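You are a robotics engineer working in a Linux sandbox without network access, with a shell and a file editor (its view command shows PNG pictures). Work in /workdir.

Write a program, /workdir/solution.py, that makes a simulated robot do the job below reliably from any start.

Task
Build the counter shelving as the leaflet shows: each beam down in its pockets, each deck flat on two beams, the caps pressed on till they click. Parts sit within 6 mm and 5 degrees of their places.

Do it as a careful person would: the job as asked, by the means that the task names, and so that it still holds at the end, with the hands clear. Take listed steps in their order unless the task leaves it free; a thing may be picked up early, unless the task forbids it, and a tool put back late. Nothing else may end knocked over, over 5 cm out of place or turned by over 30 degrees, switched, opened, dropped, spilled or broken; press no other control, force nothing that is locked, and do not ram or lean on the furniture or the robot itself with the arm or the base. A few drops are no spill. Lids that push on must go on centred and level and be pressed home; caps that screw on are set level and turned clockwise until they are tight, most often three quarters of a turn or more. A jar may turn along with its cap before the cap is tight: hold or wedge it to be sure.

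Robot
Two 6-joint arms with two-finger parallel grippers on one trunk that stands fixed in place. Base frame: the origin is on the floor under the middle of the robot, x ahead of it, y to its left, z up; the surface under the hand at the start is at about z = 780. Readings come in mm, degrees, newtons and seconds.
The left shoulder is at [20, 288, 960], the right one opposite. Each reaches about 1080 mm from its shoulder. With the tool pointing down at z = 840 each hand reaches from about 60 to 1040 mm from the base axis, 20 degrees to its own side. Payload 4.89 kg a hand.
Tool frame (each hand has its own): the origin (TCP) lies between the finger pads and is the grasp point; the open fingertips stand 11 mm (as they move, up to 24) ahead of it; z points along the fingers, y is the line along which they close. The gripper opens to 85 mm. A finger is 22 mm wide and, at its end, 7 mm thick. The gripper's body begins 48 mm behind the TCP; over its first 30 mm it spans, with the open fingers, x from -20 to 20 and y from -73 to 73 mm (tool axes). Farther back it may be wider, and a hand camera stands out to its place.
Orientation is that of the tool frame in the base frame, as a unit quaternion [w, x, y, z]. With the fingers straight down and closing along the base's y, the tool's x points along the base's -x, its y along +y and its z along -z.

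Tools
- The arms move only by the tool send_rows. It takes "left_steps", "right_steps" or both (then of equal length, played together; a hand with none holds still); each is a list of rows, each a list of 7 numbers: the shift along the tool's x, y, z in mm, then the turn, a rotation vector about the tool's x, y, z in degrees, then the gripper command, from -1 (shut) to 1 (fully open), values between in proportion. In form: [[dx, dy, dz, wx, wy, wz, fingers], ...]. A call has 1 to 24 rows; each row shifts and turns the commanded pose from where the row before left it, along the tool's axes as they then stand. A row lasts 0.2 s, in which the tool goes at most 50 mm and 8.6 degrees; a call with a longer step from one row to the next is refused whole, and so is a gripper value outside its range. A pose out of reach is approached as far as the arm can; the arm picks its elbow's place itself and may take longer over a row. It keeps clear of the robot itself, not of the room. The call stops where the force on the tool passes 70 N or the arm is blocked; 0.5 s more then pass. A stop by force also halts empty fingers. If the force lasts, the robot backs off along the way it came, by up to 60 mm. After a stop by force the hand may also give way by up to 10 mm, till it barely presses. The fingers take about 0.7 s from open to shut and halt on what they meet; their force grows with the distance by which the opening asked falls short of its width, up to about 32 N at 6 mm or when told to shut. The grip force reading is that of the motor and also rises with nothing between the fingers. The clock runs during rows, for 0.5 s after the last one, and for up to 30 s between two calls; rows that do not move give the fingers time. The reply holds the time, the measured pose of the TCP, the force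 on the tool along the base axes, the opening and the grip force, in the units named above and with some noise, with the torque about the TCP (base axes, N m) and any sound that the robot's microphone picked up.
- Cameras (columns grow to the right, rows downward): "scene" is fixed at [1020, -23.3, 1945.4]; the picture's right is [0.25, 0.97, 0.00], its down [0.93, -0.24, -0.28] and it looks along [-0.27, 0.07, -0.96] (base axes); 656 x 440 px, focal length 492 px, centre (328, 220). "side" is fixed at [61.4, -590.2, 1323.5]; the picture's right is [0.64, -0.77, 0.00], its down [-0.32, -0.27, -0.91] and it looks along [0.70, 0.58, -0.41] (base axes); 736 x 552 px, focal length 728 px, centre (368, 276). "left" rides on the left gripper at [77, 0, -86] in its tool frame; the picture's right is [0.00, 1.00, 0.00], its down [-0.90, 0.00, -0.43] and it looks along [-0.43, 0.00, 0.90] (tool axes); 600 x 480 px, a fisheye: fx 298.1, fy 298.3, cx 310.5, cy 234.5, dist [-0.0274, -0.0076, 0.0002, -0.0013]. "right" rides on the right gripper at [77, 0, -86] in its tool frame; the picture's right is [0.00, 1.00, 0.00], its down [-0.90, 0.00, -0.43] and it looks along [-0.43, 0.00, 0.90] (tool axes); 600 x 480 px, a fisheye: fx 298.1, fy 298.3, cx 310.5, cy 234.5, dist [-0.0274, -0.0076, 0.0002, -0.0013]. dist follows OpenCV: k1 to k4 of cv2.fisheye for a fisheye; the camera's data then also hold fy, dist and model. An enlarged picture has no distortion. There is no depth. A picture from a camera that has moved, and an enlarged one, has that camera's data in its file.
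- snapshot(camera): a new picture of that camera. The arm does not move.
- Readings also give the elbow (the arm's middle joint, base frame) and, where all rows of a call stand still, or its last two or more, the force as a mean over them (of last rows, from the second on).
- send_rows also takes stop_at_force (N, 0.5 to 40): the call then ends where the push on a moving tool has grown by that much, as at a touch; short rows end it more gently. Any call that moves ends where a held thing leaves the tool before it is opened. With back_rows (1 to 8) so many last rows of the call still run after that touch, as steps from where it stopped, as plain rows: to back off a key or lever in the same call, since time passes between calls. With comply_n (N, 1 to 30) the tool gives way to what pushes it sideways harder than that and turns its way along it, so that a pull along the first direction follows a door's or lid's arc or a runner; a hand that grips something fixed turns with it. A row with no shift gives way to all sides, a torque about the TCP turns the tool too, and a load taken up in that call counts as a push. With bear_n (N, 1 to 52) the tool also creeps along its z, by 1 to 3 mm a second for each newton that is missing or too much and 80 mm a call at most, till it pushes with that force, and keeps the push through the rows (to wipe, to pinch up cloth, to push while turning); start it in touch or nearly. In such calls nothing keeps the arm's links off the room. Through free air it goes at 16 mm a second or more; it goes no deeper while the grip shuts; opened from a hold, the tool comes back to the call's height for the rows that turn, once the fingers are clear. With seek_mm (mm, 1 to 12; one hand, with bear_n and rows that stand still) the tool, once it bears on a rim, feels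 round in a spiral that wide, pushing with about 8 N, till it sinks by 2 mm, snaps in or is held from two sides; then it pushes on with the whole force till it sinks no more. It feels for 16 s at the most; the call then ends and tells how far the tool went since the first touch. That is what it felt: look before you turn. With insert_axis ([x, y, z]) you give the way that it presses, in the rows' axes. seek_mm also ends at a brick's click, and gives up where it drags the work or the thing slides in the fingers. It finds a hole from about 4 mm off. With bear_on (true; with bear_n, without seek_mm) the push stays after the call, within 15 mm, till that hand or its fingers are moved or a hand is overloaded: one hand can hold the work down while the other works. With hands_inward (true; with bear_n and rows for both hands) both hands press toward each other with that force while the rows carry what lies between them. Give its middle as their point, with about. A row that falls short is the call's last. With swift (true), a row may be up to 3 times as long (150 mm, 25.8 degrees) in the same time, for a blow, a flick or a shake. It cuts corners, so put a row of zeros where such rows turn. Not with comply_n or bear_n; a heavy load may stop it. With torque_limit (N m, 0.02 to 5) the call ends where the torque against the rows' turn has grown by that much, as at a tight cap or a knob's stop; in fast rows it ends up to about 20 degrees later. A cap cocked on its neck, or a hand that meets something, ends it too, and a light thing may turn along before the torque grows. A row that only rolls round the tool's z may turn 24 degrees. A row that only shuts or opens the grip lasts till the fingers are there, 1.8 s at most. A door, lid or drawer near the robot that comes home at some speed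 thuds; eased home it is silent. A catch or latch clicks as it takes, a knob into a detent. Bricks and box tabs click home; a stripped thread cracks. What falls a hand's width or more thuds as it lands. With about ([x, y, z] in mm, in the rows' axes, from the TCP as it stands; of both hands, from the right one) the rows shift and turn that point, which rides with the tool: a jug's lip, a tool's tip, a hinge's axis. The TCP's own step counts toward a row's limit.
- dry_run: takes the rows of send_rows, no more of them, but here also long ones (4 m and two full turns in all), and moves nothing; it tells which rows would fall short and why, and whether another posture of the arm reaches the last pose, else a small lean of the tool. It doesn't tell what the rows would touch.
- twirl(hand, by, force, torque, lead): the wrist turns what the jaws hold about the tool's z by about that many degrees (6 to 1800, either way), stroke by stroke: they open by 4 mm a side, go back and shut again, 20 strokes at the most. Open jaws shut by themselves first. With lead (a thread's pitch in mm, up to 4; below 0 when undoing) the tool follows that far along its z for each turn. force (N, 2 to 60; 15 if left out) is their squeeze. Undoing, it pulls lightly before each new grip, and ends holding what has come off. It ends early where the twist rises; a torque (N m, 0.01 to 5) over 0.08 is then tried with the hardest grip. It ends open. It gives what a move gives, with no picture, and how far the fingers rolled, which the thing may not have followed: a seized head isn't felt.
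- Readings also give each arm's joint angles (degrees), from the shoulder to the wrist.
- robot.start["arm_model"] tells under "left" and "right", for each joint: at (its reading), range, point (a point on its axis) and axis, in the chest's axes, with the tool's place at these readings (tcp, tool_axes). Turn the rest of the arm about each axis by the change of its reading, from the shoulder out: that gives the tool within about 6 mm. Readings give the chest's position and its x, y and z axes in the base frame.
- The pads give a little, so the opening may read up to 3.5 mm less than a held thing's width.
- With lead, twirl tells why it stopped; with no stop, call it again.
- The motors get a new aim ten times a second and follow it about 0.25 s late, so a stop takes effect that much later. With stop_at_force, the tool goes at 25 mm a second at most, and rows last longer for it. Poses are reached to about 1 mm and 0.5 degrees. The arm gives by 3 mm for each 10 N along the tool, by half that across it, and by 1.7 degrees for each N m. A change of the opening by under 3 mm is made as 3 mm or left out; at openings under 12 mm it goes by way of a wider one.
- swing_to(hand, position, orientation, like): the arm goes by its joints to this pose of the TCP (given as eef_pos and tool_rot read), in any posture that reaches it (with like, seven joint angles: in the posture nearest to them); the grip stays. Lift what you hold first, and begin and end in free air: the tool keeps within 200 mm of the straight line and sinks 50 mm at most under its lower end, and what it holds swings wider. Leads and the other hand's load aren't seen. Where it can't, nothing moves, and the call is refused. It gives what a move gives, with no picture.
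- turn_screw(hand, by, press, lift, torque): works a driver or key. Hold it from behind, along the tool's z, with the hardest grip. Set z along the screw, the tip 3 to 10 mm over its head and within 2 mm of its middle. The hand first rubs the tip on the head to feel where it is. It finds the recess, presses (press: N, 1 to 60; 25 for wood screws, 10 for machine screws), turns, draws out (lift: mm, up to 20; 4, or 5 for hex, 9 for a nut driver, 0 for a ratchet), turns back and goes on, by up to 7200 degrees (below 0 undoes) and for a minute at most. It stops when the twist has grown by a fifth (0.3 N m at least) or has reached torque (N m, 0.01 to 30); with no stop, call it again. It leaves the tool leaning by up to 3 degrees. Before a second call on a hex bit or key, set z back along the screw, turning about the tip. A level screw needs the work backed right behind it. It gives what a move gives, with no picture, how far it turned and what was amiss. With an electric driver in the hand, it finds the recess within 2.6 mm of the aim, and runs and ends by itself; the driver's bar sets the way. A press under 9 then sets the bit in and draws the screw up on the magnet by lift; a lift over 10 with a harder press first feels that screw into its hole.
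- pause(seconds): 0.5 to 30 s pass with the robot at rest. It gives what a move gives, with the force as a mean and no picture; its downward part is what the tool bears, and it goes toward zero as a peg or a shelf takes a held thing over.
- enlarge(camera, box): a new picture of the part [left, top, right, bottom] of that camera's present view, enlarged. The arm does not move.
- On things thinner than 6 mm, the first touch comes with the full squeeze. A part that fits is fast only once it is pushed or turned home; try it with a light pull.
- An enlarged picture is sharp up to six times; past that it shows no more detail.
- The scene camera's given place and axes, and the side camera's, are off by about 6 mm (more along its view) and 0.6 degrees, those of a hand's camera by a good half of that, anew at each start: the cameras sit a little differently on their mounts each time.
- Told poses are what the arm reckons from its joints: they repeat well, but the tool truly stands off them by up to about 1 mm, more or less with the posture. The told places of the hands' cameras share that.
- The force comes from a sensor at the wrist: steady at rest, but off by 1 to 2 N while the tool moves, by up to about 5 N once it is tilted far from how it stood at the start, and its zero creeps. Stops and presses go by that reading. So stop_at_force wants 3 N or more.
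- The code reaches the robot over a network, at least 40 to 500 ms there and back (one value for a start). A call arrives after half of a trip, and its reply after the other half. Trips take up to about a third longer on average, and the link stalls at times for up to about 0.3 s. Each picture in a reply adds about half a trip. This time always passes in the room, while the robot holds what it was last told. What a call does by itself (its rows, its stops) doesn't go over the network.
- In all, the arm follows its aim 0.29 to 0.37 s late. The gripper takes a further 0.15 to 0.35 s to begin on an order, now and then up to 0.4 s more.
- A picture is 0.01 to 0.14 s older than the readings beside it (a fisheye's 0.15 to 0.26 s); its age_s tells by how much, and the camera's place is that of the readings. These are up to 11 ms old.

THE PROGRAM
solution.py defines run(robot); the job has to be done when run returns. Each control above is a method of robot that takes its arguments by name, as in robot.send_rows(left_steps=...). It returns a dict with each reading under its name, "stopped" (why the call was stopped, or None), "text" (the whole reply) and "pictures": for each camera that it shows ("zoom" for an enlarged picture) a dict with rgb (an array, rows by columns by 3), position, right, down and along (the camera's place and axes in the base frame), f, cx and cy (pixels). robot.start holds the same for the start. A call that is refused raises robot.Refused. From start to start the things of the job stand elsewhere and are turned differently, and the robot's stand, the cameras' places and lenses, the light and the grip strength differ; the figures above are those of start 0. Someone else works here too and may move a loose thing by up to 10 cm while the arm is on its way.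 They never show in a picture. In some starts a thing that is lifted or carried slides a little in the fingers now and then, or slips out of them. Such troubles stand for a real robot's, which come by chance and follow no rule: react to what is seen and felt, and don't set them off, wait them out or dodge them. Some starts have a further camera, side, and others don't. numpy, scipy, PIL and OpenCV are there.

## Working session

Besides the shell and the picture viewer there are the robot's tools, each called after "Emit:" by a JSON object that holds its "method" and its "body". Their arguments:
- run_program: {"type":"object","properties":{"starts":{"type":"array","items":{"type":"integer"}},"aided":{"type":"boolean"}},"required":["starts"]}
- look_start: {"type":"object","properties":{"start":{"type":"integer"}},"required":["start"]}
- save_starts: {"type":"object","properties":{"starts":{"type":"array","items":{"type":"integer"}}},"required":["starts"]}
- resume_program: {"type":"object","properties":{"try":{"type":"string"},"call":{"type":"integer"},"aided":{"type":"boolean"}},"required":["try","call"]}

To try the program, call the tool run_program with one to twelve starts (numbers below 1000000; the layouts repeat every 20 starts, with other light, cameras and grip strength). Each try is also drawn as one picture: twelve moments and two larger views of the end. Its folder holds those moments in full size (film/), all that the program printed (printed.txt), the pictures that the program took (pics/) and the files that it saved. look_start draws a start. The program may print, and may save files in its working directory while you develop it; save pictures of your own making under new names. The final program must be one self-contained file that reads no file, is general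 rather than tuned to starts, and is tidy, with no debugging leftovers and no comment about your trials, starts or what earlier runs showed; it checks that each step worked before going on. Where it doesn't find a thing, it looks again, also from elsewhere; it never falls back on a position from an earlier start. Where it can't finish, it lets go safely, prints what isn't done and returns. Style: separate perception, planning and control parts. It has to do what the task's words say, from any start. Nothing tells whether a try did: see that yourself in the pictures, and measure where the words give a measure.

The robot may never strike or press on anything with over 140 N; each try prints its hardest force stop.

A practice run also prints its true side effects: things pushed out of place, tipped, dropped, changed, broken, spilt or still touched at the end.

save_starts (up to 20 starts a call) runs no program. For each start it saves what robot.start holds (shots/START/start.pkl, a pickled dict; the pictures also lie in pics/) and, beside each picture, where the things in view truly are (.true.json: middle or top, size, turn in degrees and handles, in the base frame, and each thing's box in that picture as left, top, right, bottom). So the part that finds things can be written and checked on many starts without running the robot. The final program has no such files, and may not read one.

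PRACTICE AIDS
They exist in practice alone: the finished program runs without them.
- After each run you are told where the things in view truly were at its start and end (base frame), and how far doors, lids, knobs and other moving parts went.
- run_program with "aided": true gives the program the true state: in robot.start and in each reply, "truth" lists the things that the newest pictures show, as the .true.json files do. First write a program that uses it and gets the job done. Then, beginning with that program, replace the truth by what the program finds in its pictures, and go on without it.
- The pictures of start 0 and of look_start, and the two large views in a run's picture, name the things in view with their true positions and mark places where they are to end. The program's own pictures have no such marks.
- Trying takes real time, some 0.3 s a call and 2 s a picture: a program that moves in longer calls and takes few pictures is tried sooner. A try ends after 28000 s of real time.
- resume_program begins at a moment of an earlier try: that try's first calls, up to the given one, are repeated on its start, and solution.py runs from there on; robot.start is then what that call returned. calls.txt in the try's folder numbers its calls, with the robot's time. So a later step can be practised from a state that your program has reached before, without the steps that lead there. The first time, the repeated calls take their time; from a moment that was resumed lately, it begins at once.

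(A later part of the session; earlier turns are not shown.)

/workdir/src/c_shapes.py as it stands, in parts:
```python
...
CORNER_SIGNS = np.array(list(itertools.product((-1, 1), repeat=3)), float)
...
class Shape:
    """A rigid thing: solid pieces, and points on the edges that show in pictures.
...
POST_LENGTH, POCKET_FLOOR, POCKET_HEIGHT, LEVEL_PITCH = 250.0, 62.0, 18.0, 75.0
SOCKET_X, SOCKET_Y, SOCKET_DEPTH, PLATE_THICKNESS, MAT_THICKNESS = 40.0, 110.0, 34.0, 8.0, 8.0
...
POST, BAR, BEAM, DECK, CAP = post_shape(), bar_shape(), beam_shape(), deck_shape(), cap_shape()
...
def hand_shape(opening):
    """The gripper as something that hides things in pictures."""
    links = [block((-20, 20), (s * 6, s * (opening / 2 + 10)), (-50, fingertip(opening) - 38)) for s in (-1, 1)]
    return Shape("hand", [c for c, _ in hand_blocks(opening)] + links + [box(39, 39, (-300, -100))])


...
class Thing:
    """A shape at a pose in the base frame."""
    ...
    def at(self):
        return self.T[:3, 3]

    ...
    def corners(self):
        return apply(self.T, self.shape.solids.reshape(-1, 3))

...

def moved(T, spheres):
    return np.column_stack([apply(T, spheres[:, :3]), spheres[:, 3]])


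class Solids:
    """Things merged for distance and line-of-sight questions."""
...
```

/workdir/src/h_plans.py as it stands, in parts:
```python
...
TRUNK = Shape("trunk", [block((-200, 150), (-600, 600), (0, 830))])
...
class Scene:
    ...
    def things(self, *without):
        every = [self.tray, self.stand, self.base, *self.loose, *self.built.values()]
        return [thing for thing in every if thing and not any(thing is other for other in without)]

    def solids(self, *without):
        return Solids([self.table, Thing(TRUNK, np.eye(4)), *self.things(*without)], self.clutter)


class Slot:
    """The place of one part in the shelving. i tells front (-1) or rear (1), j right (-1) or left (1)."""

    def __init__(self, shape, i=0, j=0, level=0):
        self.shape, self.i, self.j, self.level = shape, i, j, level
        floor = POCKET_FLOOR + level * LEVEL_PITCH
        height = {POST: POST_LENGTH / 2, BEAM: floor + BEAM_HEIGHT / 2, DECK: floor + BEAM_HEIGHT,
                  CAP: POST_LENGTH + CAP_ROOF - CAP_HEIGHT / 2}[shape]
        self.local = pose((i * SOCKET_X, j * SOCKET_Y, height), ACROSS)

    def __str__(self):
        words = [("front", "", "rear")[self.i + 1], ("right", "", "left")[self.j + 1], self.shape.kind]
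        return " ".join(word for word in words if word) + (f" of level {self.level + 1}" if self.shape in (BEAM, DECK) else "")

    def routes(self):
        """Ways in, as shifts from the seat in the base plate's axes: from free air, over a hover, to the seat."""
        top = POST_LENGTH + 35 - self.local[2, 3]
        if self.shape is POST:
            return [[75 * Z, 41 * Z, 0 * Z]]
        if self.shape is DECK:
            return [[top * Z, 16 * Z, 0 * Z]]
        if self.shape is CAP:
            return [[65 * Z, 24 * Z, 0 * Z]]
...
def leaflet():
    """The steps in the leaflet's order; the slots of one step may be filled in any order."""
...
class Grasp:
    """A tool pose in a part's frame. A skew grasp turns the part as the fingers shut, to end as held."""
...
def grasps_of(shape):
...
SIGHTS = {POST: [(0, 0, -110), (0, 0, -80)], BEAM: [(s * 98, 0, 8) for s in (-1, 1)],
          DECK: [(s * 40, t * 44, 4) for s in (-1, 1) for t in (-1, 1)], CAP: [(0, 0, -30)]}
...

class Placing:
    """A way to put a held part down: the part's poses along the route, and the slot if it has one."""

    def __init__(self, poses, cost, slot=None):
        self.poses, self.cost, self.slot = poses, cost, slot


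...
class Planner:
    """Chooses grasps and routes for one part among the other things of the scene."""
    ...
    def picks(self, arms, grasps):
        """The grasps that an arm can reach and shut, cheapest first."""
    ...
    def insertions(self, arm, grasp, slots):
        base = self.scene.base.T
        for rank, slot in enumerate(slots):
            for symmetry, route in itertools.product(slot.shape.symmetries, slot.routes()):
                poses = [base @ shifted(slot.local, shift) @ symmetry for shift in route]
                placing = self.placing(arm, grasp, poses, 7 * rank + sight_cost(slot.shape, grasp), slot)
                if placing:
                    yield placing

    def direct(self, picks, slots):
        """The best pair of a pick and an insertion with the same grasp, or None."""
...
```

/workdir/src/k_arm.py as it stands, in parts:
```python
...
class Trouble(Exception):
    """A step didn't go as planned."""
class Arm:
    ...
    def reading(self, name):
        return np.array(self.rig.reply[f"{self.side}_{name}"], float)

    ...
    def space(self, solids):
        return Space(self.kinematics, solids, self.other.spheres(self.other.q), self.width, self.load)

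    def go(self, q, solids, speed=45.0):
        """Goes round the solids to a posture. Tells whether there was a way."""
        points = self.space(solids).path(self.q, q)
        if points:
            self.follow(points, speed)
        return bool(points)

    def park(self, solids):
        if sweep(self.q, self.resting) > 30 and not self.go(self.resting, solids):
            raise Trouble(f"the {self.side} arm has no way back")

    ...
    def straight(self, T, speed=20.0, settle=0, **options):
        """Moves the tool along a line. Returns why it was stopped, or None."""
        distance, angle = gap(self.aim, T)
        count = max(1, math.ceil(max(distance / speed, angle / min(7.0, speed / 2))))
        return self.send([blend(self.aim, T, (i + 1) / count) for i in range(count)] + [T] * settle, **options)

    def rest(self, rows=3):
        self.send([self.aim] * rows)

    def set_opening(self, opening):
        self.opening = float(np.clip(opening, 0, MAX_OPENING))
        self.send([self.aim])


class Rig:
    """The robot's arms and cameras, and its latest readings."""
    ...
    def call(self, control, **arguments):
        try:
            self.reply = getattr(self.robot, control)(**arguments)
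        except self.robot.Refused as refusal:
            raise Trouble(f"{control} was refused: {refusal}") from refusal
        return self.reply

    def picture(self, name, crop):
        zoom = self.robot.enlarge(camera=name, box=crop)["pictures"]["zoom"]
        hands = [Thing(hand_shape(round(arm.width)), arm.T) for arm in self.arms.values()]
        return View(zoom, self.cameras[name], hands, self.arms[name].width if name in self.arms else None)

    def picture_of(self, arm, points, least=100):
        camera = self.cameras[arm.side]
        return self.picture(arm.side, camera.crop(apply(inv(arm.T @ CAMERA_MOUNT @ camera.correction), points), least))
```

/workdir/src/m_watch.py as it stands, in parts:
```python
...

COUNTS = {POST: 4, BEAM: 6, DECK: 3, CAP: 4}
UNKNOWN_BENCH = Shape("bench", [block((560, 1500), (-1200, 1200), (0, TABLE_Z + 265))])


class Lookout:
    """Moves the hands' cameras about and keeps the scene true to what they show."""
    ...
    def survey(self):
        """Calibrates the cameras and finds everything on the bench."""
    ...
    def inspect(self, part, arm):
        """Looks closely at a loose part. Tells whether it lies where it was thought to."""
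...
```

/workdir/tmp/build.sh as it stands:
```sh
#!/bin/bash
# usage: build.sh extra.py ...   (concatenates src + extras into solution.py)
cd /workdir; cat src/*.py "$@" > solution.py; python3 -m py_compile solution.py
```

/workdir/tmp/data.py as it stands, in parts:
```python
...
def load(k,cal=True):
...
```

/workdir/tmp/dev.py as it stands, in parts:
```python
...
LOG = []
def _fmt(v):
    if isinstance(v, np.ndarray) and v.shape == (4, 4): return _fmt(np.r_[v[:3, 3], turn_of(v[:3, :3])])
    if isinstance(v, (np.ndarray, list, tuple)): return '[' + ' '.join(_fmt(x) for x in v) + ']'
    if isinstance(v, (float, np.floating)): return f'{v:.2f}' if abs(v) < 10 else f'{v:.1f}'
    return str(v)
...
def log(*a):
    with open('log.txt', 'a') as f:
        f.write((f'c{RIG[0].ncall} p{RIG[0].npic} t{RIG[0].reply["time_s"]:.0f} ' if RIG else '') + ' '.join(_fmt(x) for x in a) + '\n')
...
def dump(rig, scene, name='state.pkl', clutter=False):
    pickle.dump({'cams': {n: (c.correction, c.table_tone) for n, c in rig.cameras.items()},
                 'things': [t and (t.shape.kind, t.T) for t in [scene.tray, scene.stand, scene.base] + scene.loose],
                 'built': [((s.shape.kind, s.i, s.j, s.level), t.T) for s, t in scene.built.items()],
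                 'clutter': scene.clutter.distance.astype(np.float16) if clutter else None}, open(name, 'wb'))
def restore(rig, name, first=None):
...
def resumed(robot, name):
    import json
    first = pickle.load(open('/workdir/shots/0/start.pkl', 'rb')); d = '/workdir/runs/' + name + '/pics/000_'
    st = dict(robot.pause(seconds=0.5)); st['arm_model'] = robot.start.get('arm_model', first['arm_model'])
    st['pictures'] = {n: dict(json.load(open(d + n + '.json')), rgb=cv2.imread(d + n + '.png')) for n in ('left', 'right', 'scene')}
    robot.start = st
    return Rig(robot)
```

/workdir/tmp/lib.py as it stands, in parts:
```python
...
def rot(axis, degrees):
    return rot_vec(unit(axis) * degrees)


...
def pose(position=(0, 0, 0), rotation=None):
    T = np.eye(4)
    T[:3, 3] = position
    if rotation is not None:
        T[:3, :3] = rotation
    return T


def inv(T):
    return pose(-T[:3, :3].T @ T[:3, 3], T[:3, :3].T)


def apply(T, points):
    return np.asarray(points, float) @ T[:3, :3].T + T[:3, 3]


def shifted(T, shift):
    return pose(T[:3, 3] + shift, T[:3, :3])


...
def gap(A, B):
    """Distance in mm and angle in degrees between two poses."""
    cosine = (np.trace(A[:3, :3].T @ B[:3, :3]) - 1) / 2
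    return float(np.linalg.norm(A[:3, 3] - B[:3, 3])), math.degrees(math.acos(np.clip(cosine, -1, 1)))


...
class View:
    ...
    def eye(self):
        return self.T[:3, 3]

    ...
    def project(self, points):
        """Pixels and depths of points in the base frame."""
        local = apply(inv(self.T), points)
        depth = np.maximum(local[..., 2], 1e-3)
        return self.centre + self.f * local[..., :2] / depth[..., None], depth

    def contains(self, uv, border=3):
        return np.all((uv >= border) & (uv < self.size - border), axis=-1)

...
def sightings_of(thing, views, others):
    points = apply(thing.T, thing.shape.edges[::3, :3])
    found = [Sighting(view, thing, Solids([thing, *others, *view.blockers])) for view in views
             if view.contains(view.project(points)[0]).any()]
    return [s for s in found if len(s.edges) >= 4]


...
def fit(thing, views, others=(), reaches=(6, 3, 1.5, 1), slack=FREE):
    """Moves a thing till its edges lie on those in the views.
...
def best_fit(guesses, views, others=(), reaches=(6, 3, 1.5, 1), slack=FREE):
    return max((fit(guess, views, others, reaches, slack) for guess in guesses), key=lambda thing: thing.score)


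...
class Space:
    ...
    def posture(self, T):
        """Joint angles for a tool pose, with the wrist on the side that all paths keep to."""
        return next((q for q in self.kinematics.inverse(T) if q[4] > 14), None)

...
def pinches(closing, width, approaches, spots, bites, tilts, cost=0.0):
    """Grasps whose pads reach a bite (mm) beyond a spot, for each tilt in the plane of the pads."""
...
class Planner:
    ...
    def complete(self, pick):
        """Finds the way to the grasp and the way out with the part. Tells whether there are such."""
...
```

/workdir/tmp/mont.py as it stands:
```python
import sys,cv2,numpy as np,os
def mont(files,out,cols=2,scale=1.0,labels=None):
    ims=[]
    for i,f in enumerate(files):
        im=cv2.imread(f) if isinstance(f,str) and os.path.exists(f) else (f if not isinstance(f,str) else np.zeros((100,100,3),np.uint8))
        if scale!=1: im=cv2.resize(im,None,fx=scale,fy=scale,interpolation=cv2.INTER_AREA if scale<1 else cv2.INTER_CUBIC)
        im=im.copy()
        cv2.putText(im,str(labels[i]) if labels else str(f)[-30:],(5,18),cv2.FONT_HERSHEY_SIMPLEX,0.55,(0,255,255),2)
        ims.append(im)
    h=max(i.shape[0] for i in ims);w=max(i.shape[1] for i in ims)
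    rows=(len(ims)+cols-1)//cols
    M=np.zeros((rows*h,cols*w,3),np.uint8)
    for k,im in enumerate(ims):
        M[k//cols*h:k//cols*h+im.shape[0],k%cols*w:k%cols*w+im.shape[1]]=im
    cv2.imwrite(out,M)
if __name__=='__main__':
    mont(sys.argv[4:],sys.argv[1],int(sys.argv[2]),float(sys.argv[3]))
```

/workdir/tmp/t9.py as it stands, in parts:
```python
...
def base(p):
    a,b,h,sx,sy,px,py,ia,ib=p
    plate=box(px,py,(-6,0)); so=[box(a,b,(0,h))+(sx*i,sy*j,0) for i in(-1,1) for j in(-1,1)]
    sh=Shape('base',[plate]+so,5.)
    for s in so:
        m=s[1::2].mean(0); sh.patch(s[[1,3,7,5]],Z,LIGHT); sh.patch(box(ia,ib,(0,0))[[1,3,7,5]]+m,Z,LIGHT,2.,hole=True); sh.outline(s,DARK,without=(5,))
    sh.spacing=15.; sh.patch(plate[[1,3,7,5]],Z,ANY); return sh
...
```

Emit:
{"method": "resume_program", "body": {"try": "011_start0", "call": 33}}

```text
start 0: the program ran to its end; ended at 103 s after 16 calls; force stops 0; side effects: none; picture: runs/014_start0/film.png
truly, at the start (base frame, mm): shelving post middle [956.0, -131.0, 794.0], turned -108.0 degrees; shelving post middle [980.0, 3.0, 789.0], turned -117.0 degrees; shelving post middle [726.0, -234.0, 821.0], turned 72.0 degrees; shelving post middle [866.0, -162.0, 825.0], turned 68.0 degrees; shelving beam middle [781.0, -230.0, 799.0], turned -90.0 degrees; shelving beam middle [747.0, -230.0, 799.0], turned -90.0 degrees; shelving beam middle [854.0, -363.0, 791.0], turned 0.0 degrees; shelving beam middle [681.0, -230.0, 799.0], turned -90.0 degrees; shelving beam middle [648.0, -230.0, 799.0], turned -90.0 degrees; shelving beam middle [615.0, -230.0, 799.0], turned -90.0 degrees; shelving deck middle [649.0, 425.0, 806.0], turned -90.0 degrees; shelving deck middle [765.0,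 425.0, 806.0], turned -90.0 degrees; shelving deck middle [953.0, 409.0, 803.0], turned -142.0 degrees; post cap middle [660.0, 281.0, 797.0], turned 12.0 degrees; post cap middle [700.0, 282.0, 797.0], turned -90.0 degrees; post cap middle [635.0, -82.0, 797.0], turned -90.0 degrees
truly, at the end (base frame, mm): shelving post middle [956.0, -131.0, 794.0], turned -108.0 degrees; shelving post middle [985.0, -59.0, 789.0], turned -129.0 degrees; shelving post middle [726.0, -234.0, 821.0], turned 72.0 degrees; shelving post middle [866.0, -162.0, 825.0], turned 68.0 degrees; shelving beam middle [781.0, -230.0, 799.0], turned -90.0 degrees; shelving beam middle [747.0, -230.0, 799.0], turned -90.0 degrees; shelving beam middle [854.0, -363.0, 791.0], turned 0.0 degrees; shelving beam middle [681.0, -230.0, 799.0], turned -90.0 degrees; shelving beam middle [648.0, -230.0, 799.0], turned -90.0 degrees; shelving beam middle [615.0, -230.0, 799.0], turned -90.0 degrees; shelving deck middle [649.0, 425.0, 806.0], turned -90.0 degrees; shelving deck middle [765.0, 425.0, 806.0], turned -90.0 degrees; shelving deck middle [953.0, 409.0, 803.0], turned -142.0 degrees; post cap middle [660.0, 281.0, 797.0], turned 12.0 degrees; post cap middle [700.0, 282.0, 797.0], turned -90.0 degrees; post cap middle [635.0, -82.0, 797.0], turned -90.0 degrees
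```

```bash
cd /workdir && cat runs/014_start0/log.txt; python3 tmp/mont.py tmp/m1.png 3 0.6 runs/014_start0/pics/*zoom.png
```

```text
c1 p0 t84 q [7.32 78.9 24.6 136.5 54.4 138.2] 21.3
c2 p0 t87 True
c2 p0 t87 f [0.70 -1.00 -1.30]
c3 p0 t90    reply stopped in row 9 (right hand): the force on the tool changed by as much as was asked; the commanded pose now lies on the row's line, as far along as the tool got []
c3 p0 t90 stopped in row 9 (right hand): the force on the tool changed by as much as was asked; the commanded pose now lies on the row's line, as far along as the tool got [0.17 -0.16 -0.06] [0.90 -0.40 0.00] [stopped text time_s left_eef_pos left_tool_rot left_ft_force left_wrist_torque left_grip_width left_gripper_force left_joint angles left_elbow right_eef_pos right_tool_rot right_ft_force right_wrist_torque right_grip_width right_gripper_force right_joint angles right_elbow right joints allow a turn about the tool's z of chest position chest axes stopped in row 9 (right hand) pictures]
c4 p0 t91 press [0.07 -0.26 -0.06] [0.00 -0.40 2.40]
c5 p0 t93 press [0.07 -0.26 -0.16] [0.20 -0.70 4.00]
c7 p1 t95 None [-0.03 -17.6 -0.16] [1.20 1.80 3.60] [0.29 0.01 0.02]
c9 p2 t97 None [0.87 -35.7 -0.06] [0.90 1.60 3.90] [0.33 0.05 0.08]
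c11 p3 t99 None [0.27 -52.5 0.04] [0.60 1.30 2.90] [0.27 0.06 0.07]
c13 p4 t101 None [0.77 -71.0 -0.16] [0.20 1.90 3.60] [0.32 0.05 0.05]
```

```bash
cd /workdir
python3 - <<'EOF'
import re
p='/workdir/src/c_shapes.py'; s=open(p).read()
s=s.replace('''def moved(T, spheres):''','''def joined(things):
    """Several things as a rigid one, in the frame of the first."""
    offsets = [inv(things[0].T) @ thing.T for thing in things]
    shape = Shape("shelving", np.concatenate([apply(T, thing.shape.solids) for T, thing in zip(offsets, things)]))
    for T, thing in zip(offsets, things):
        edges = thing.shape.edges.copy()
        edges[:, :15] = (edges[:, :15].reshape(-1, 3) @ T[:3, :3].T).reshape(-1, 15)
        edges[:, :3] += T[:3, 3]
        shape.edges = np.vstack([shape.edges, edges])
    return Thing(shape, things[0].T)


def moved(T, spheres):''')
open(p,'w').write(s)

p='/workdir/src/h_plans.py'; s=open(p).read()
s=s.replace('''        return Solids([self.table, Thing(TRUNK, np.eye(4)), *self.things(*without)], self.clutter)
''','''        return Solids([self.table, Thing(TRUNK, np.eye(4)), *self.things(*without)], self.clutter)

    def shelving(self):
        return [self.base, *self.built.values()]

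    def move_shelving(self, T):
        change = T @ inv(self.base.T)
        for thing in self.shelving():
            thing.T = change @ thing.T

    def posts_of(self, slot):
        """The standing posts that carry what goes into a slot, by their own slots."""
        return {other: post for other, post in self.built.items() if other.shape is POST and slot.shape is not POST
                and slot.i in (0, other.i) and slot.j in (0, other.j)}

    def seat(self, slot):
        """The pose of a slot, with the lean that its posts have."""
        local, posts = slot.local, self.posts_of(slot)
        if posts:
            up = (slot.local[2, 3] - POST_LENGTH / 2) * Z
            leans = np.array([apply(inv(self.base.T) @ post.T, up) - apply(other.local, up) for other, post in posts.items()])
            skew = 0.0 if slot.j else -np.mean(leans[:, 0] * [other.j for other in posts]) / SOCKET_Y
            local = pose(local[:3, 3] + leans.mean(0), rot(Z, math.degrees(skew)) @ local[:3, :3])
        return self.base.T @ local
''')
s=s.replace('''class Placing:
    """A way to put a held part down: the part's poses along the route, and the slot if it has one."""

    def __init__(self, poses, cost, slot=None):
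        self.poses, self.cost, self.slot = poses, cost, slot
''','''class Placing:
    """A way to put a held part down: the part's poses along the route, and the slot if it has one."""

    def __init__(self, poses, cost, slot=None):
        self.poses, self.cost, self.slot = poses, cost, slot
''')
s=s.replace('''        base = self.scene.base.T
        for rank, slot in enumerate(slots):
            for symmetry, route in itertools.product(slot.shape.symmetries, slot.routes()):
                poses = [base @ shifted(slot.local, shift) @ symmetry for shift in route]
''','''        for rank, slot in enumerate(slots):
            seat = self.scene.seat(slot)
            for symmetry, route in itertools.product(slot.shape.symmetries, slot.routes()):
                poses = [shifted(seat, self.scene.base.T[:3, :3] @ shift) @ symmetry for shift in route]
''')
open(p,'w').write(s)

p='/workdir/src/k_arm.py'; s=open(p).read()
s=s.replace('''    def rest(self, rows=3):''','''    def reach(self, T, speed=20.0, settle=2, **options):
        """As straight, but makes up for the offset between the commanded and the measured pose."""
        return self.straight(pose(T[:3, 3] + self.aim[:3, 3] - self.T[:3, 3], T[:3, :3] @ self.T[:3, :3].T @ self.aim[:3, :3]),
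                             speed, settle, **options)

    def rest(self, rows=3):''')
s=s.replace('''        hands = [Thing(hand_shape(round(arm.width)), arm.T) for arm in self.arms.values()]''','''        hands = [Thing(hand_shape(max(round(arm.width), 0)), arm.T) for arm in self.arms.values()]''')
open(p,'w').write(s)
EOF
cat >> src/m_watch.py <<'EOF'

    def glance(self, part, arm):
        """A last look at a part from just before the grasp. Tells whether it is still there."""
        views, others = [self.rig.picture_of(arm, part.corners(), 160)], self.scene.things(part)
        if sum(len(s.edges) for s in sightings_of(part, views, others)) < 25:
            return True
        fitted = fit(part, views, others, (4, 2, 1), np.full(6, 1.5))
        log("glance", fitted.score, fitted.support, fitted.at - part.at, gap(fitted.T, part.T)[1])
        if fitted.score > 0.4:
            part.T = fitted.T
        return fitted.score > 0.4

    def find_load(self, arm, views):
        """Fits the part in a hand to pictures of that hand's camera."""
        held, others = arm.held(), self.scene.things()
        closing = np.abs(arm.load.T[1, :3]) > 0.7
        slack = np.r_[np.where(closing, 1.0, 8.0), np.where(closing, 10.0, 1.0)]
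        best = fit(held, views, others, (4, 3, 1.5, 1), slack)
        if best.score < 0.6:
            slips = [arm.T @ pose((x, 0, z + 12), rot(Y, turn)) @ pose(-12 * Z) @ arm.load.T
                     for turn in both(0, 5, 11, 20, 30) for x, z in ((0, 0), (7, 0), (-7, 0), (0, 7))]
            guesses = [Thing(held.shape, T @ flip) for T in slips for flip in FLIPS[held.shape]]
            other = best_fit(guesses, views, others, (6, 4, 2, 1), slack)
            best = other if other.score > best.score + 0.05 else best
        log("load", best.score, best.support, inv(held.T) @ best.T)
        if best.score < 0.35:
            raise Trouble(f"the {held.shape.kind} isn't seen in the {arm.side} hand")
        arm.load.T = inv(arm.T) @ best.T

    def find_shelving(self, views, hiders=()):
        """Fits the shelving as a whole, then the lean of each post."""
        scene = self.scene
        others = [*scene.things(*scene.shelving()), *hiders]
        whole = fit(joined(scene.shelving()), views, others, (5, 3, 1.5, 1), np.array([5.0, 5.0, 1.0, 0.15, 0.15, 2.0]))
        log("shelving", whole.score, whole.support, inv(scene.base.T) @ whole.T)
        if whole.score < 0.35:
            raise Trouble("the shelving isn't where it was")
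        scene.move_shelving(whole.T)
        for slot, post in scene.built.items():
            if slot.shape is POST:
                fitted = fit(post, views, [*scene.things(post), *hiders], (3, 1.5, 1), np.array([1.0, 1.0, 0.3, 0.5, 0.5, 0.3]))
                if fitted.score > 0.5 and fitted.support > 25:
                    post.T = fitted.T
                log("  post", slot.i, slot.j, fitted.score, fitted.support, inv(scene.base.T @ slot.local) @ post.T)

    def pictures_near(self, arm, *groups):
        """A wide picture of the hand's camera, and a close one of each group of points that it can see."""
        views = [self.rig.picture(arm.side, WIDE_CROP)]
        for points in groups:
            if views[0].contains(views[0].project(points.mean(0))[0], -40):
                views.append(self.rig.picture_of(arm, points))
        return views
EOF
python3 - <<'EOF'
p='/workdir/src/m_watch.py'; s=open(p).read()
s=s.replace('''COUNTS = {POST: 4, BEAM: 6, DECK: 3, CAP: 4}
''','''COUNTS = {POST: 4, BEAM: 6, DECK: 3, CAP: 4}
FLIPS = {POST: [np.eye(4), pose(rotation=rot(Y, 180))], BEAM: [np.eye(4), pose(rotation=rot(X, 180))], DECK: [np.eye(4)], CAP: [np.eye(4)]}
WIDE_CROP = [100, 0, 520, 400]
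''')
open(p,'w').write(s)
EOF
cat > src/n_handle.py <<'EOF'


# ---------------------------------------------------------------- control: handling parts

class Handler:
    """Takes parts, and puts them down or builds them in."""

    def __init__(self, rig, lookout):
        self.rig, self.lookout = rig, lookout

    @property
    def scene(self):
        return self.lookout.scene

    def travel(self, arm, T):
        solids = self.scene.solids()
        arm.other.park(solids)
        q = arm.space(solids).posture(T)
        if q is None or not arm.go(q, solids):
            raise Trouble(f"the {arm.side} arm has no way there")

    def take(self, pick):
        arm, part, grasp, planned = pick.arm, pick.part, pick.grasp, pick.T
        self.travel(arm, shifted(planned, pick.back))
        arm.set_opening(grasp.opening)
        if not self.lookout.glance(part, arm):
            raise Trouble(f"a {part.shape.kind} has moved")
        T = pose(pick.T[:3, 3], pick.T[:3, :3])
        arm.reach(shifted(T, 0.35 * pick.back), 14.0)
        stopped = arm.reach(T, 5.0, stop_at_force=6)
        log("approach", stopped, inv(T) @ arm.T, arm.force)
        if stopped and gap(arm.T, T)[0] > 3:
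            raise Trouble(f"the fingers met something on the way to a {part.shape.kind}")
        arm.set_opening(0)
        log("shut", arm.width, grasp.width, arm.force, arm.reading("gripper_force"))
        if not -4.0 < arm.width - grasp.width < 2.0:
            raise Trouble(f"the fingers didn't shut on a {part.shape.kind}")
        self.scene.loose.remove(part)
        arm.load = Thing(part.shape, grasp.held)
        for P in pick.lifts:
            if arm.straight(shifted(P, T[:3, 3] - planned[:3, 3]), 5.0, stop_at_force=15):
                raise Trouble(f"a {part.shape.kind} caught on something")
        arm.rest()
        log("lifted", arm.width, arm.force)
        self.lookout.find_load(arm, self.lookout.pictures_near(arm))

    def align(self, arm, slot, offset, close):
        """Brings the held part to a pose given from its seat, going by the hand's camera."""
        for _ in range(3):
            held = arm.held()
            spots = [apply(held.T, spot) + 18 * CORNER_SIGNS - 6 * Z for spot in SIGHTS[slot.shape][:2]] if close else []
            views = self.lookout.pictures_near(arm, *spots[:1 if slot.shape is POST else 2])
            self.lookout.find_load(arm, views)
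            self.lookout.find_shelving(views, [arm.held()])
            goal = self.scene.seat(slot) @ offset
            distance, angle = gap(arm.held().T, goal)
            log("align", goal[:3, 3] - arm.held().at, angle)
            if arm.reach(goal @ inv(arm.load.T), 4.0, stop_at_force=6):
                raise Trouble(f"the {slot} met something on its way in")
            if distance < 2.5 and angle < 1.5:
                return

    def insert(self, arm, placing):
        slot = placing.slot
        offsets = [inv(self.scene.seat(slot)) @ P for P in placing.poses]
        self.travel(arm, placing.poses[0] @ inv(arm.load.T))
        self.align(arm, slot, offsets[0], False)
        for offset in offsets[1:-1]:
            if arm.reach(self.scene.seat(slot) @ offset @ inv(arm.load.T), 5.0, stop_at_force=6):
                raise Trouble(f"the {slot} met something on its way in")
            self.align(arm, slot, offset, True)
        seat = self.scene.seat(slot) @ offsets[-1]
        for force in (6, 12, 20):
            stopped = arm.reach(shifted(seat, -4 * Z) @ inv(arm.load.T), 3.0, 1, stop_at_force=force)
            log("descend", force, bool(stopped), arm.held().at - seat[:3, 3], arm.force, arm.reading("wrist_torque"), self.rig.reply["text"].split("\n")[-1][-60:])
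            if arm.held().at[2] - seat[2, 3] < 2:
                break
        self.scene.built[slot] = Thing(slot.shape, seat)
        self.release(arm)
        self.lookout.find_shelving(self.lookout.pictures_near(arm))

    def release(self, arm):
        arm.set_opening(arm.width + 14)
        arm.load = None
        arm.straight(arm.aim @ pose(-45 * Z), 10.0, 2)
EOF
cat > src/p_job.py <<'EOF'


# ---------------------------------------------------------------- the job

class Job:
    def __init__(self, rig):
        self.rig, self.arms = rig, list(rig.arms.values())
        self.lookout = Lookout(rig)
        self.handler = Handler(rig, self.lookout)

    @property
    def scene(self):
        return self.lookout.scene

    def choose(self, slots):
        best = None
        for part in [part for part in self.scene.loose if part.shape is slots[0].shape]:
            planner = Planner(self.scene, part)
            plan = planner.direct(planner.picks(self.arms, grasps_of(part.shape)), slots)
            if plan and (not best or plan[0].cost + plan[1].cost < best[0].cost + best[1].cost):
                best = plan
            if best and best[0].cost + best[1].cost < 25:
                break
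        return best

    def fill(self, slots):
        pick, placing = self.choose(slots)
        part = pick.part
        if not self.lookout.inspect(part, pick.arm):
            return
        planner = Planner(self.scene, part)
        pick, placing = planner.direct(planner.picks(self.arms, grasps_of(part.shape)), slots)
        log("PLAN", part.shape.kind, part.T, pick.arm.side, pick.grasp.T, pick.cost, placing.slot, placing.cost)
        self.handler.take(pick)
        arm = pick.arm
        grasp = Grasp(inv(arm.load.T), pick.grasp.width, 0, pick.grasp.spot)
        placing = min(planner.insertions(arm, grasp, slots), key=lambda p: p.cost)
        self.handler.insert(arm, placing)

    def build(self, steps):
        for step in steps:
            while slots := [slot for slot in step if not any(str(slot) == str(other) for other in self.scene.built)]:
                self.fill(slots)
                checkpoint(self)
EOF
cat >> tmp/dev.py <<'EOF'
def checkpoint(job):
    n = len(job.scene.built); dump(job.rig, job.scene, f'state_c{job.rig.ncall}.pkl', True); log('CHECKPOINT built', n)
EOF
cat > tmp/e6.py <<'EOF'

def run(robot):
    job=Job(Rig(robot)); job.lookout.survey(); checkpoint(job)
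    job.build(leaflet()[:1])
EOF
tmp/build.sh tmp/dev.py tmp/e6.py
```

```text
(no output)
```

Emit:
{"method": "run_program", "body": {"starts": [18]}}

```text
start 18: the program crashed; ended at 97 s after 38 calls; force stops 0; side effects: post is still touched; picture: runs/015_start18/film.png
truly, at the start (base frame, mm): shelving post middle [938.0, -149.0, 795.0], turned 109.0 degrees; shelving post middle [730.0, -277.0, 812.0], turned -148.0 degrees; shelving post middle [874.0, -137.0, 825.0], turned -149.0 degrees; shelving post middle [982.0, -289.0, 905.0], turned 144.0 degrees; shelving beam middle [779.0, -180.0, 799.0], turned -90.0 degrees; shelving beam middle [748.0, -180.0, 800.0], turned -90.0 degrees; shelving beam middle [713.0, -180.0, 799.0], turned -90.0 degrees; shelving beam middle [680.0, -180.0, 799.0], turned -90.0 degrees; shelving beam middle [647.0, -180.0, 799.0], turned -90.0 degrees; shelving beam middle [614.0, -180.0, 799.0], turned -90.0 degrees; shelving deck middle [646.0, 475.0, 806.0], turned -90.0 degrees; shelving deck middle [760.0, 476.0, 806.0], turned -90.0 degrees; shelving deck middle [948.0, 428.0, 803.0], turned -5.0 degrees; post cap middle [633.0, 332.0, 797.0], turned -90.0 degrees; post cap middle [577.0, 337.0, 793.0], turned -12.0 degrees; post cap middle [634.0, -32.0, 797.0], turned -90.0 degrees
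truly, at the end (base frame, mm): shelving post middle [938.0, -149.0, 795.0], turned 109.0 degrees; shelving post middle [730.0, -277.0, 812.0], turned -148.0 degrees; shelving post middle [874.0, -137.0, 825.0], turned -149.0 degrees; shelving post middle [982.0, -289.0, 905.0], turned 144.0 degrees; shelving beam middle [779.0, -180.0, 799.0], turned -90.0 degrees; shelving beam middle [748.0, -180.0, 800.0], turned -90.0 degrees; shelving beam middle [713.0, -180.0, 799.0], turned -90.0 degrees; shelving beam middle [680.0, -180.0, 799.0], turned -90.0 degrees; shelving beam middle [647.0, -180.0, 799.0], turned -90.0 degrees; shelving beam middle [614.0, -180.0, 799.0], turned -90.0 degrees; shelving deck middle [646.0, 475.0, 806.0], turned -90.0 degrees; shelving deck middle [760.0, 476.0, 806.0], turned -90.0 degrees; shelving deck middle [948.0, 428.0, 803.0], turned -5.0 degrees; post cap middle [633.0, 332.0, 797.0], turned -90.0 degrees; post cap middle [577.0, 337.0, 793.0], turned -12.0 degrees; post cap middle [634.0, -32.0, 797.0], turned -90.0 degrees
Traceback (most recent call last):
  File "solution.py", line 2036, in run
    job.build(leaflet()[:1])
    ~~~~~~~~~^^^^^^^^^^^^^^^
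  File "solution.py", line 1980, in build
    self.fill(slots)
    ~~~~~~~~~^^^^^^^
  File "solution.py", line 1971, in fill
    self.handler.take(pick)
    ~~~~~~~~~~~~~~~~~^^^^^^
  File "solution.py", line 1887, in take
    log("shut", arm.width, grasp.width, arm.force, arm.reading("gripper_force"))
    ~~~^^^^^^^^^^^^^^^^^^^^^^^^^^^^^^^^^^^^^^^^^^^^^^^^^^^^^^^^^^^^^^^^^^^^^^^^^
  File "solution.py", line 1994, in log
    f.write((f'c{RIG[0].ncall} p{RIG[0].npic} t{RIG[0].reply["time_s"]:.0f} ' if RIG else '') + ' '.join(_fmt(x) for x in a) + '\n')
                                                                                                ~~~~~~~~^^^^^^^^^^^^^^^^^^^^
  File "solution.py", line 1994, in <genexpr>
    f.write((f'c{RIG[0].ncall} p{RIG[0].npic} t{RIG[0].reply["time_s"]:.0f} ' if RIG else '') + ' '.join(_fmt(x) for x in a) + '\n')
                                                                                                         ~~~~^^^
  File "solution.py", line 1988, in _fmt
    if isinstance(v, (np.ndarray, list, tuple)): return '[' + ' '.join(_fmt(x) for x in v) + ']'
                                                                                        ^
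TypeError: iteration over a 0-d array
```

```bash
cd /workdir && python3 - <<'EOF'
p='/workdir/tmp/dev.py'; s=open(p).read()
s=s.replace('''def _fmt(v):
''','''def _fmt(v):
    if isinstance(v, np.ndarray) and v.ndim == 0: v = float(v)
''')
s+='''def resume_job(robot, name, state):
    job = Job(resumed(robot, name)); job.lookout.scene = restore(job.rig, f'/workdir/runs/{name}/{state}'); return job
'''
open(p,'w').write(s)
EOF
cat runs/015_start18/log.txt; ls runs/015_start18/*.pkl | grep state; sed -n 26,32p runs/015_start18/calls.txt | cut -c1-150; tmp/build.sh tmp/dev.py tmp/e6.py
```

```text
c28 p12 t46 CHECKPOINT built 0
c32 p14 t83 inspect post [873.9 -136.4 823.9] [0.81 0.81] [[1.33 0.62] [1.33 0.63]]
c32 p14 t83 PLAN post [873.9 -135.8 825.0 31.7 -110.6 -109.6] left [0.00 20.5 133.3 98.9 98.9 -44.0] 12.5 rear left post 11.3
c35 p15 t91 glance 0.71 132.1 [-0.09 -0.66 -0.11] 0.20
c37 p15 t96 approach None [-0.34 -0.61 0.21 -0.31 0.24 0.26] [-1.80 0.10 0.50]
runs/015_start18/state_c28.pkl
26 42.8 s enlarge
27 46.2 s send_rows
28 46.3 s enlarge
29 79.9 s send_rows
30 80.0 s enlarge
31 82.9 s send_rows
32 83.0 s enlarge
```

Emit:
{"method": "run_program", "body": {"starts": [18]}}

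```text
start 18: the program crashed; ended at 113 s after 45 calls; force stops 0; side effects: post is still touched; picture: runs/016_start18/film.png
truly, at the start (base frame, mm): shelving post middle [938.0, -149.0, 795.0], turned 109.0 degrees; shelving post middle [730.0, -277.0, 812.0], turned -148.0 degrees; shelving post middle [874.0, -137.0, 825.0], turned -149.0 degrees; shelving post middle [982.0, -289.0, 905.0], turned 144.0 degrees; shelving beam middle [779.0, -180.0, 799.0], turned -90.0 degrees; shelving beam middle [748.0, -180.0, 800.0], turned -90.0 degrees; shelving beam middle [713.0, -180.0, 799.0], turned -90.0 degrees; shelving beam middle [680.0, -180.0, 799.0], turned -90.0 degrees; shelving beam middle [647.0, -180.0, 799.0], turned -90.0 degrees; shelving beam middle [614.0, -180.0, 799.0], turned -90.0 degrees; shelving deck middle [646.0, 475.0, 806.0], turned -90.0 degrees; shelving deck middle [760.0, 476.0, 806.0], turned -90.0 degrees; shelving deck middle [948.0, 428.0, 803.0], turned -5.0 degrees; post cap middle [633.0, 332.0, 797.0], turned -90.0 degrees; post cap middle [577.0, 337.0, 793.0], turned -12.0 degrees; post cap middle [634.0, -32.0, 797.0], turned -90.0 degrees
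truly, at the end (base frame, mm): shelving post middle [938.0, -149.0, 795.0], turned 108.0 degrees; shelving post middle [731.0, -277.0, 812.0], turned -148.0 degrees; shelving post middle [647.0, 282.0, 1011.0], turned 86.0 degrees; shelving post middle [982.0, -289.0, 905.0], turned 144.0 degrees; shelving beam middle [779.0, -180.0, 799.0], turned -90.0 degrees; shelving beam middle [748.0, -180.0, 800.0], turned -90.0 degrees; shelving beam middle [713.0, -180.0, 799.0], turned -90.0 degrees; shelving beam middle [680.0, -180.0, 799.0], turned -90.0 degrees; shelving beam middle [647.0, -180.0, 799.0], turned -90.0 degrees; shelving beam middle [614.0, -180.0, 799.0], turned -90.0 degrees; shelving deck middle [646.0, 475.0, 806.0], turned -90.0 degrees; shelving deck middle [760.0, 476.0, 806.0], turned -90.0 degrees; shelving deck middle [948.0, 428.0, 803.0], turned -5.0 degrees; post cap middle [633.0, 332.0, 797.0], turned -90.0 degrees; post cap middle [577.0, 337.0, 793.0], turned -12.0 degrees; post cap middle [634.0, -32.0, 797.0], turned -90.0 degrees
Traceback (most recent call last):
  File "solution.py", line 2039, in run
    job.build(leaflet()[:1])
    ~~~~~~~~~^^^^^^^^^^^^^^^
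  File "solution.py", line 1980, in build
    self.fill(slots)
    ~~~~~~~~~^^^^^^^
  File "solution.py", line 1975, in fill
    self.handler.insert(arm, placing)
    ~~~~~~~~~~~~~~~~~~~^^^^^^^^^^^^^^
  File "solution.py", line 1919, in insert
    self.align(arm, slot, offsets[0], False)
    ~~~~~~~~~~^^^^^^^^^^^^^^^^^^^^^^^^^^^^^^
  File "solution.py", line 1906, in align
    self.lookout.find_shelving(views, [arm.held()])
    ~~~~~~~~~~~~~~~~~~~~~~~~~~^^^^^^^^^^^^^^^^^^^^^
  File "solution.py", line 1837, in find_shelving
    raise Trouble("the shelving isn't where it was")
<run_path>.Trouble: the shelving isn't where it was
```

```bash
cd /workdir && cat runs/016_start18/log.txt; python3 tmp/mont.py tmp/m1.png 3 0.75 $(ls runs/016_start18/pics/*zoom.png | tail -3) 
```

```text
c28 p12 t46 CHECKPOINT built 0
c32 p14 t83 inspect post [874.0 -136.5 824.1] [0.80 0.80] [[1.53 0.91] [1.52 0.92]]
c32 p14 t83 PLAN post [873.8 -135.8 825.5 -87.9 -25.3 23.6] left [0.00 -18.3 136.8 -106.7 106.7 34.7] 13.0 rear left post 2.68
c35 p15 t91 glance 0.69 127.8 [0.02 -0.47 -0.23] 0.25
c37 p15 t95 approach None [-0.06 0.36 -1.21 -0.03 -0.29 0.06] [-2.90 0.30 0.30]
c38 p15 t96 shut 20.0 20 [-3.10 0.40 0.30] 33.0
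c40 p15 t101 lifted 20.0 [-1.90 -0.20 -1.00]
c41 p16 t101 load 0.75 116.0 [0.41 35.3 4.61 16.1 -0.25 0.02]
c43 p17 t107 load 0.36 25.0 [0.06 67.2 15.7 31.3 -0.22 -0.18]
c43 p17 t107 shelving 0.40 79.3 [0.01 0.46 0.01 -0.00 0.00 0.28]
c43 p17 t107 align [-67.3 0.39 -16.3] 31.3
c45 p18 t112 load 0.41 22.5 [0.12 6.69 0.95 2.35 0.11 -0.11]
c45 p18 t112 shelving 0.33 64.2 [-1.07 -0.04 -0.00 0.00 -0.00 0.16]
```

View /workdir/tmp/m1.png

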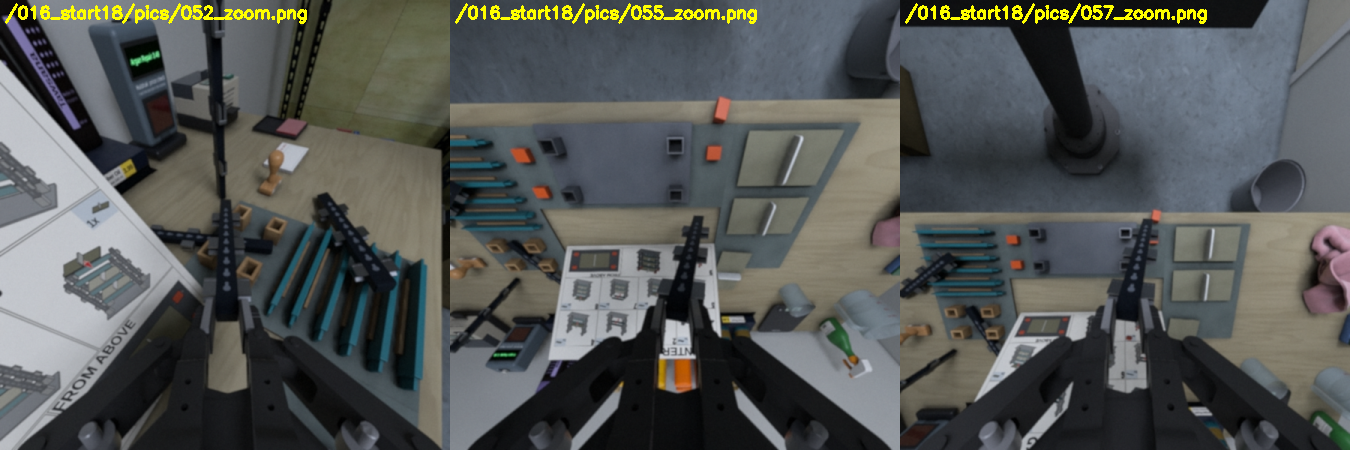

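```bash
cd /workdir && cat > tmp/e7.py <<'EOF'

def run(robot):
    job=resume_job(robot,'016_start18','state_c28.pkl'); sc=job.scene; rig=job.rig; arm=rig.arms['right']
    part=min(sc.loose,key=lambda t:np.linalg.norm(t.at-(874,-137,825)))
    job.lookout.inspect(part,arm)
    up=Y*np.sign(part.T[2,1])
    for z,tilt,bite in ((-12,0,10),(50,42,10),(64,0,10),(64,30,5),(-84,0,10),(-100,0,10),(-100,30,10),(-116,0,10),(-116,0,18)):
        pl=Planner(sc,part)
        gs=list(pinches(X,20,[-up],[z*Z],[bite],both(tilt)))
        picks=[p for p in pl.picks([arm],gs) if pl.complete(p)]
        log('TRY',z,tilt,bite,len(picks))
        if not picks: continue
        pick=min(picks,key=lambda p:p.T[:3,0]@(p.T[:3,3]-part.at)+p.cost); pick.lifts=[shifted(pick.T,45*Z)]
        job.handler.take(pick); T=pick.T
        rig.call('pause',seconds=4); log('weight',arm.force,arm.reading('wrist_torque'))
        job.lookout.find_load(arm,job.lookout.pictures_near(arm))
        arm.straight(shifted(arm.aim,-45*Z),5,2); job.handler.release(arm); sc.loose.append(part)
        rig.call('pause',seconds=1); log('empty',arm.force,arm.reading('wrist_torque'))
EOF
tmp/build.sh tmp/dev.py tmp/e7.py
```

```text
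(no output)
```

Emit:
{"method": "resume_program", "body": {"try": "016_start18", "call": 28}}

```text
start 18: the program ran to its end; ended at 116 s after 37 calls; force stops 0; side effects: none; picture: runs/017_start18/film.png
truly, at the start (base frame, mm): shelving post middle [938.0, -149.0, 795.0], turned 109.0 degrees; shelving post middle [730.0, -277.0, 812.0], turned -148.0 degrees; shelving post middle [874.0, -137.0, 825.0], turned -149.0 degrees; shelving post middle [982.0, -289.0, 905.0], turned 144.0 degrees; shelving beam middle [779.0, -180.0, 799.0], turned -90.0 degrees; shelving beam middle [748.0, -180.0, 800.0], turned -90.0 degrees; shelving beam middle [713.0, -180.0, 799.0], turned -90.0 degrees; shelving beam middle [680.0, -180.0, 799.0], turned -90.0 degrees; shelving beam middle [647.0, -180.0, 799.0], turned -90.0 degrees; shelving beam middle [614.0, -180.0, 799.0], turned -90.0 degrees; shelving deck middle [646.0, 475.0, 806.0], turned -90.0 degrees; shelving deck middle [760.0, 476.0, 806.0], turned -90.0 degrees; shelving deck middle [948.0, 428.0, 803.0], turned -5.0 degrees; post cap middle [633.0, 332.0, 797.0], turned -90.0 degrees; post cap middle [577.0, 337.0, 793.0], turned -12.0 degrees; post cap middle [634.0, -32.0, 797.0], turned -90.0 degrees
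truly, at the end (base frame, mm): shelving post middle [938.0, -149.0, 795.0], turned 109.0 degrees; shelving post middle [731.0, -277.0, 812.0], turned -148.0 degrees; shelving post middle [871.0, -137.0, 825.0], turned -147.0 degrees; shelving post middle [982.0, -289.0, 905.0], turned 144.0 degrees; shelving beam middle [779.0, -180.0, 799.0], turned -90.0 degrees; shelving beam middle [748.0, -180.0, 800.0], turned -90.0 degrees; shelving beam middle [713.0, -180.0, 799.0], turned -90.0 degrees; shelving beam middle [680.0, -180.0, 799.0], turned -90.0 degrees; shelving beam middle [647.0, -180.0, 799.0], turned -90.0 degrees; shelving beam middle [614.0, -180.0, 799.0], turned -90.0 degrees; shelving deck middle [646.0, 475.0, 806.0], turned -90.0 degrees; shelving deck middle [760.0, 476.0, 806.0], turned -90.0 degrees; shelving deck middle [948.0, 428.0, 803.0], turned -5.0 degrees; post cap middle [633.0, 332.0, 797.0], turned -90.0 degrees; post cap middle [577.0, 337.0, 793.0], turned -12.0 degrees; post cap middle [634.0, -32.0, 797.0], turned -90.0 degrees
```

```bash
cd /workdir && cat runs/017_start18/log.txt | grep -v -e approach -e lifted
```

```text
c5 p2 t59 inspect post [874.0 -136.5 824.1] [0.81 0.81] [[1.23 0.87] [1.26 0.59]]
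c5 p2 t59 TRY -12 0 10 0
c5 p2 t59 TRY 50 42 10 2
c9 p3 t69 glance 0.81 132.6 [-0.68 0.36 -0.87] 0.22
c12 p3 t74 shut 20.0 20 [1.50 0.40 -0.70] 32.9
c15 p4 t79 load 0.84 108.6 [-0.45 0.19 -0.21 0.24 -0.25 -0.08]
c16 p4 t83 weight [1.10 0.00 -2.90] [-0.07 0.10 -0.14]
c17 p5 t83 load 0.84 106.9 [-0.06 0.21 -0.03 0.01 0.01 -0.03]
c21 p5 t91 empty [1.10 0.00 -1.20] [-0.12 0.06 -0.14]
c21 p5 t91 TRY 64 0 10 0
c21 p5 t91 TRY 64 30 5 4
c24 p6 t94 glance 0.83 144.0 [-0.76 0.10 0.07] 0.46
c27 p6 t100 shut 20.0 20 [0.90 0.50 -0.20] 32.7
c30 p7 t103 load 0.81 108.6 [-0.08 -0.04 -0.13 -0.20 -0.35 -0.05]
c31 p7 t108 weight [0.30 -0.20 -2.90] [0.02 0.04 -0.06]
c32 p8 t108 load 0.81 108.9 [0.01 0.09 0.08 0.05 0.02 -0.05]
c36 p8 t116 empty [0.90 -0.20 -0.80] [-0.04 0.09 -0.09]
c36 p8 t116 TRY -84 0 10 0
c36 p8 t116 TRY -100 0 10 0
c36 p8 t116 TRY -100 30 10 0
c36 p8 t116 TRY -116 0 10 0
c36 p8 t116 TRY -116 0 18 0
```

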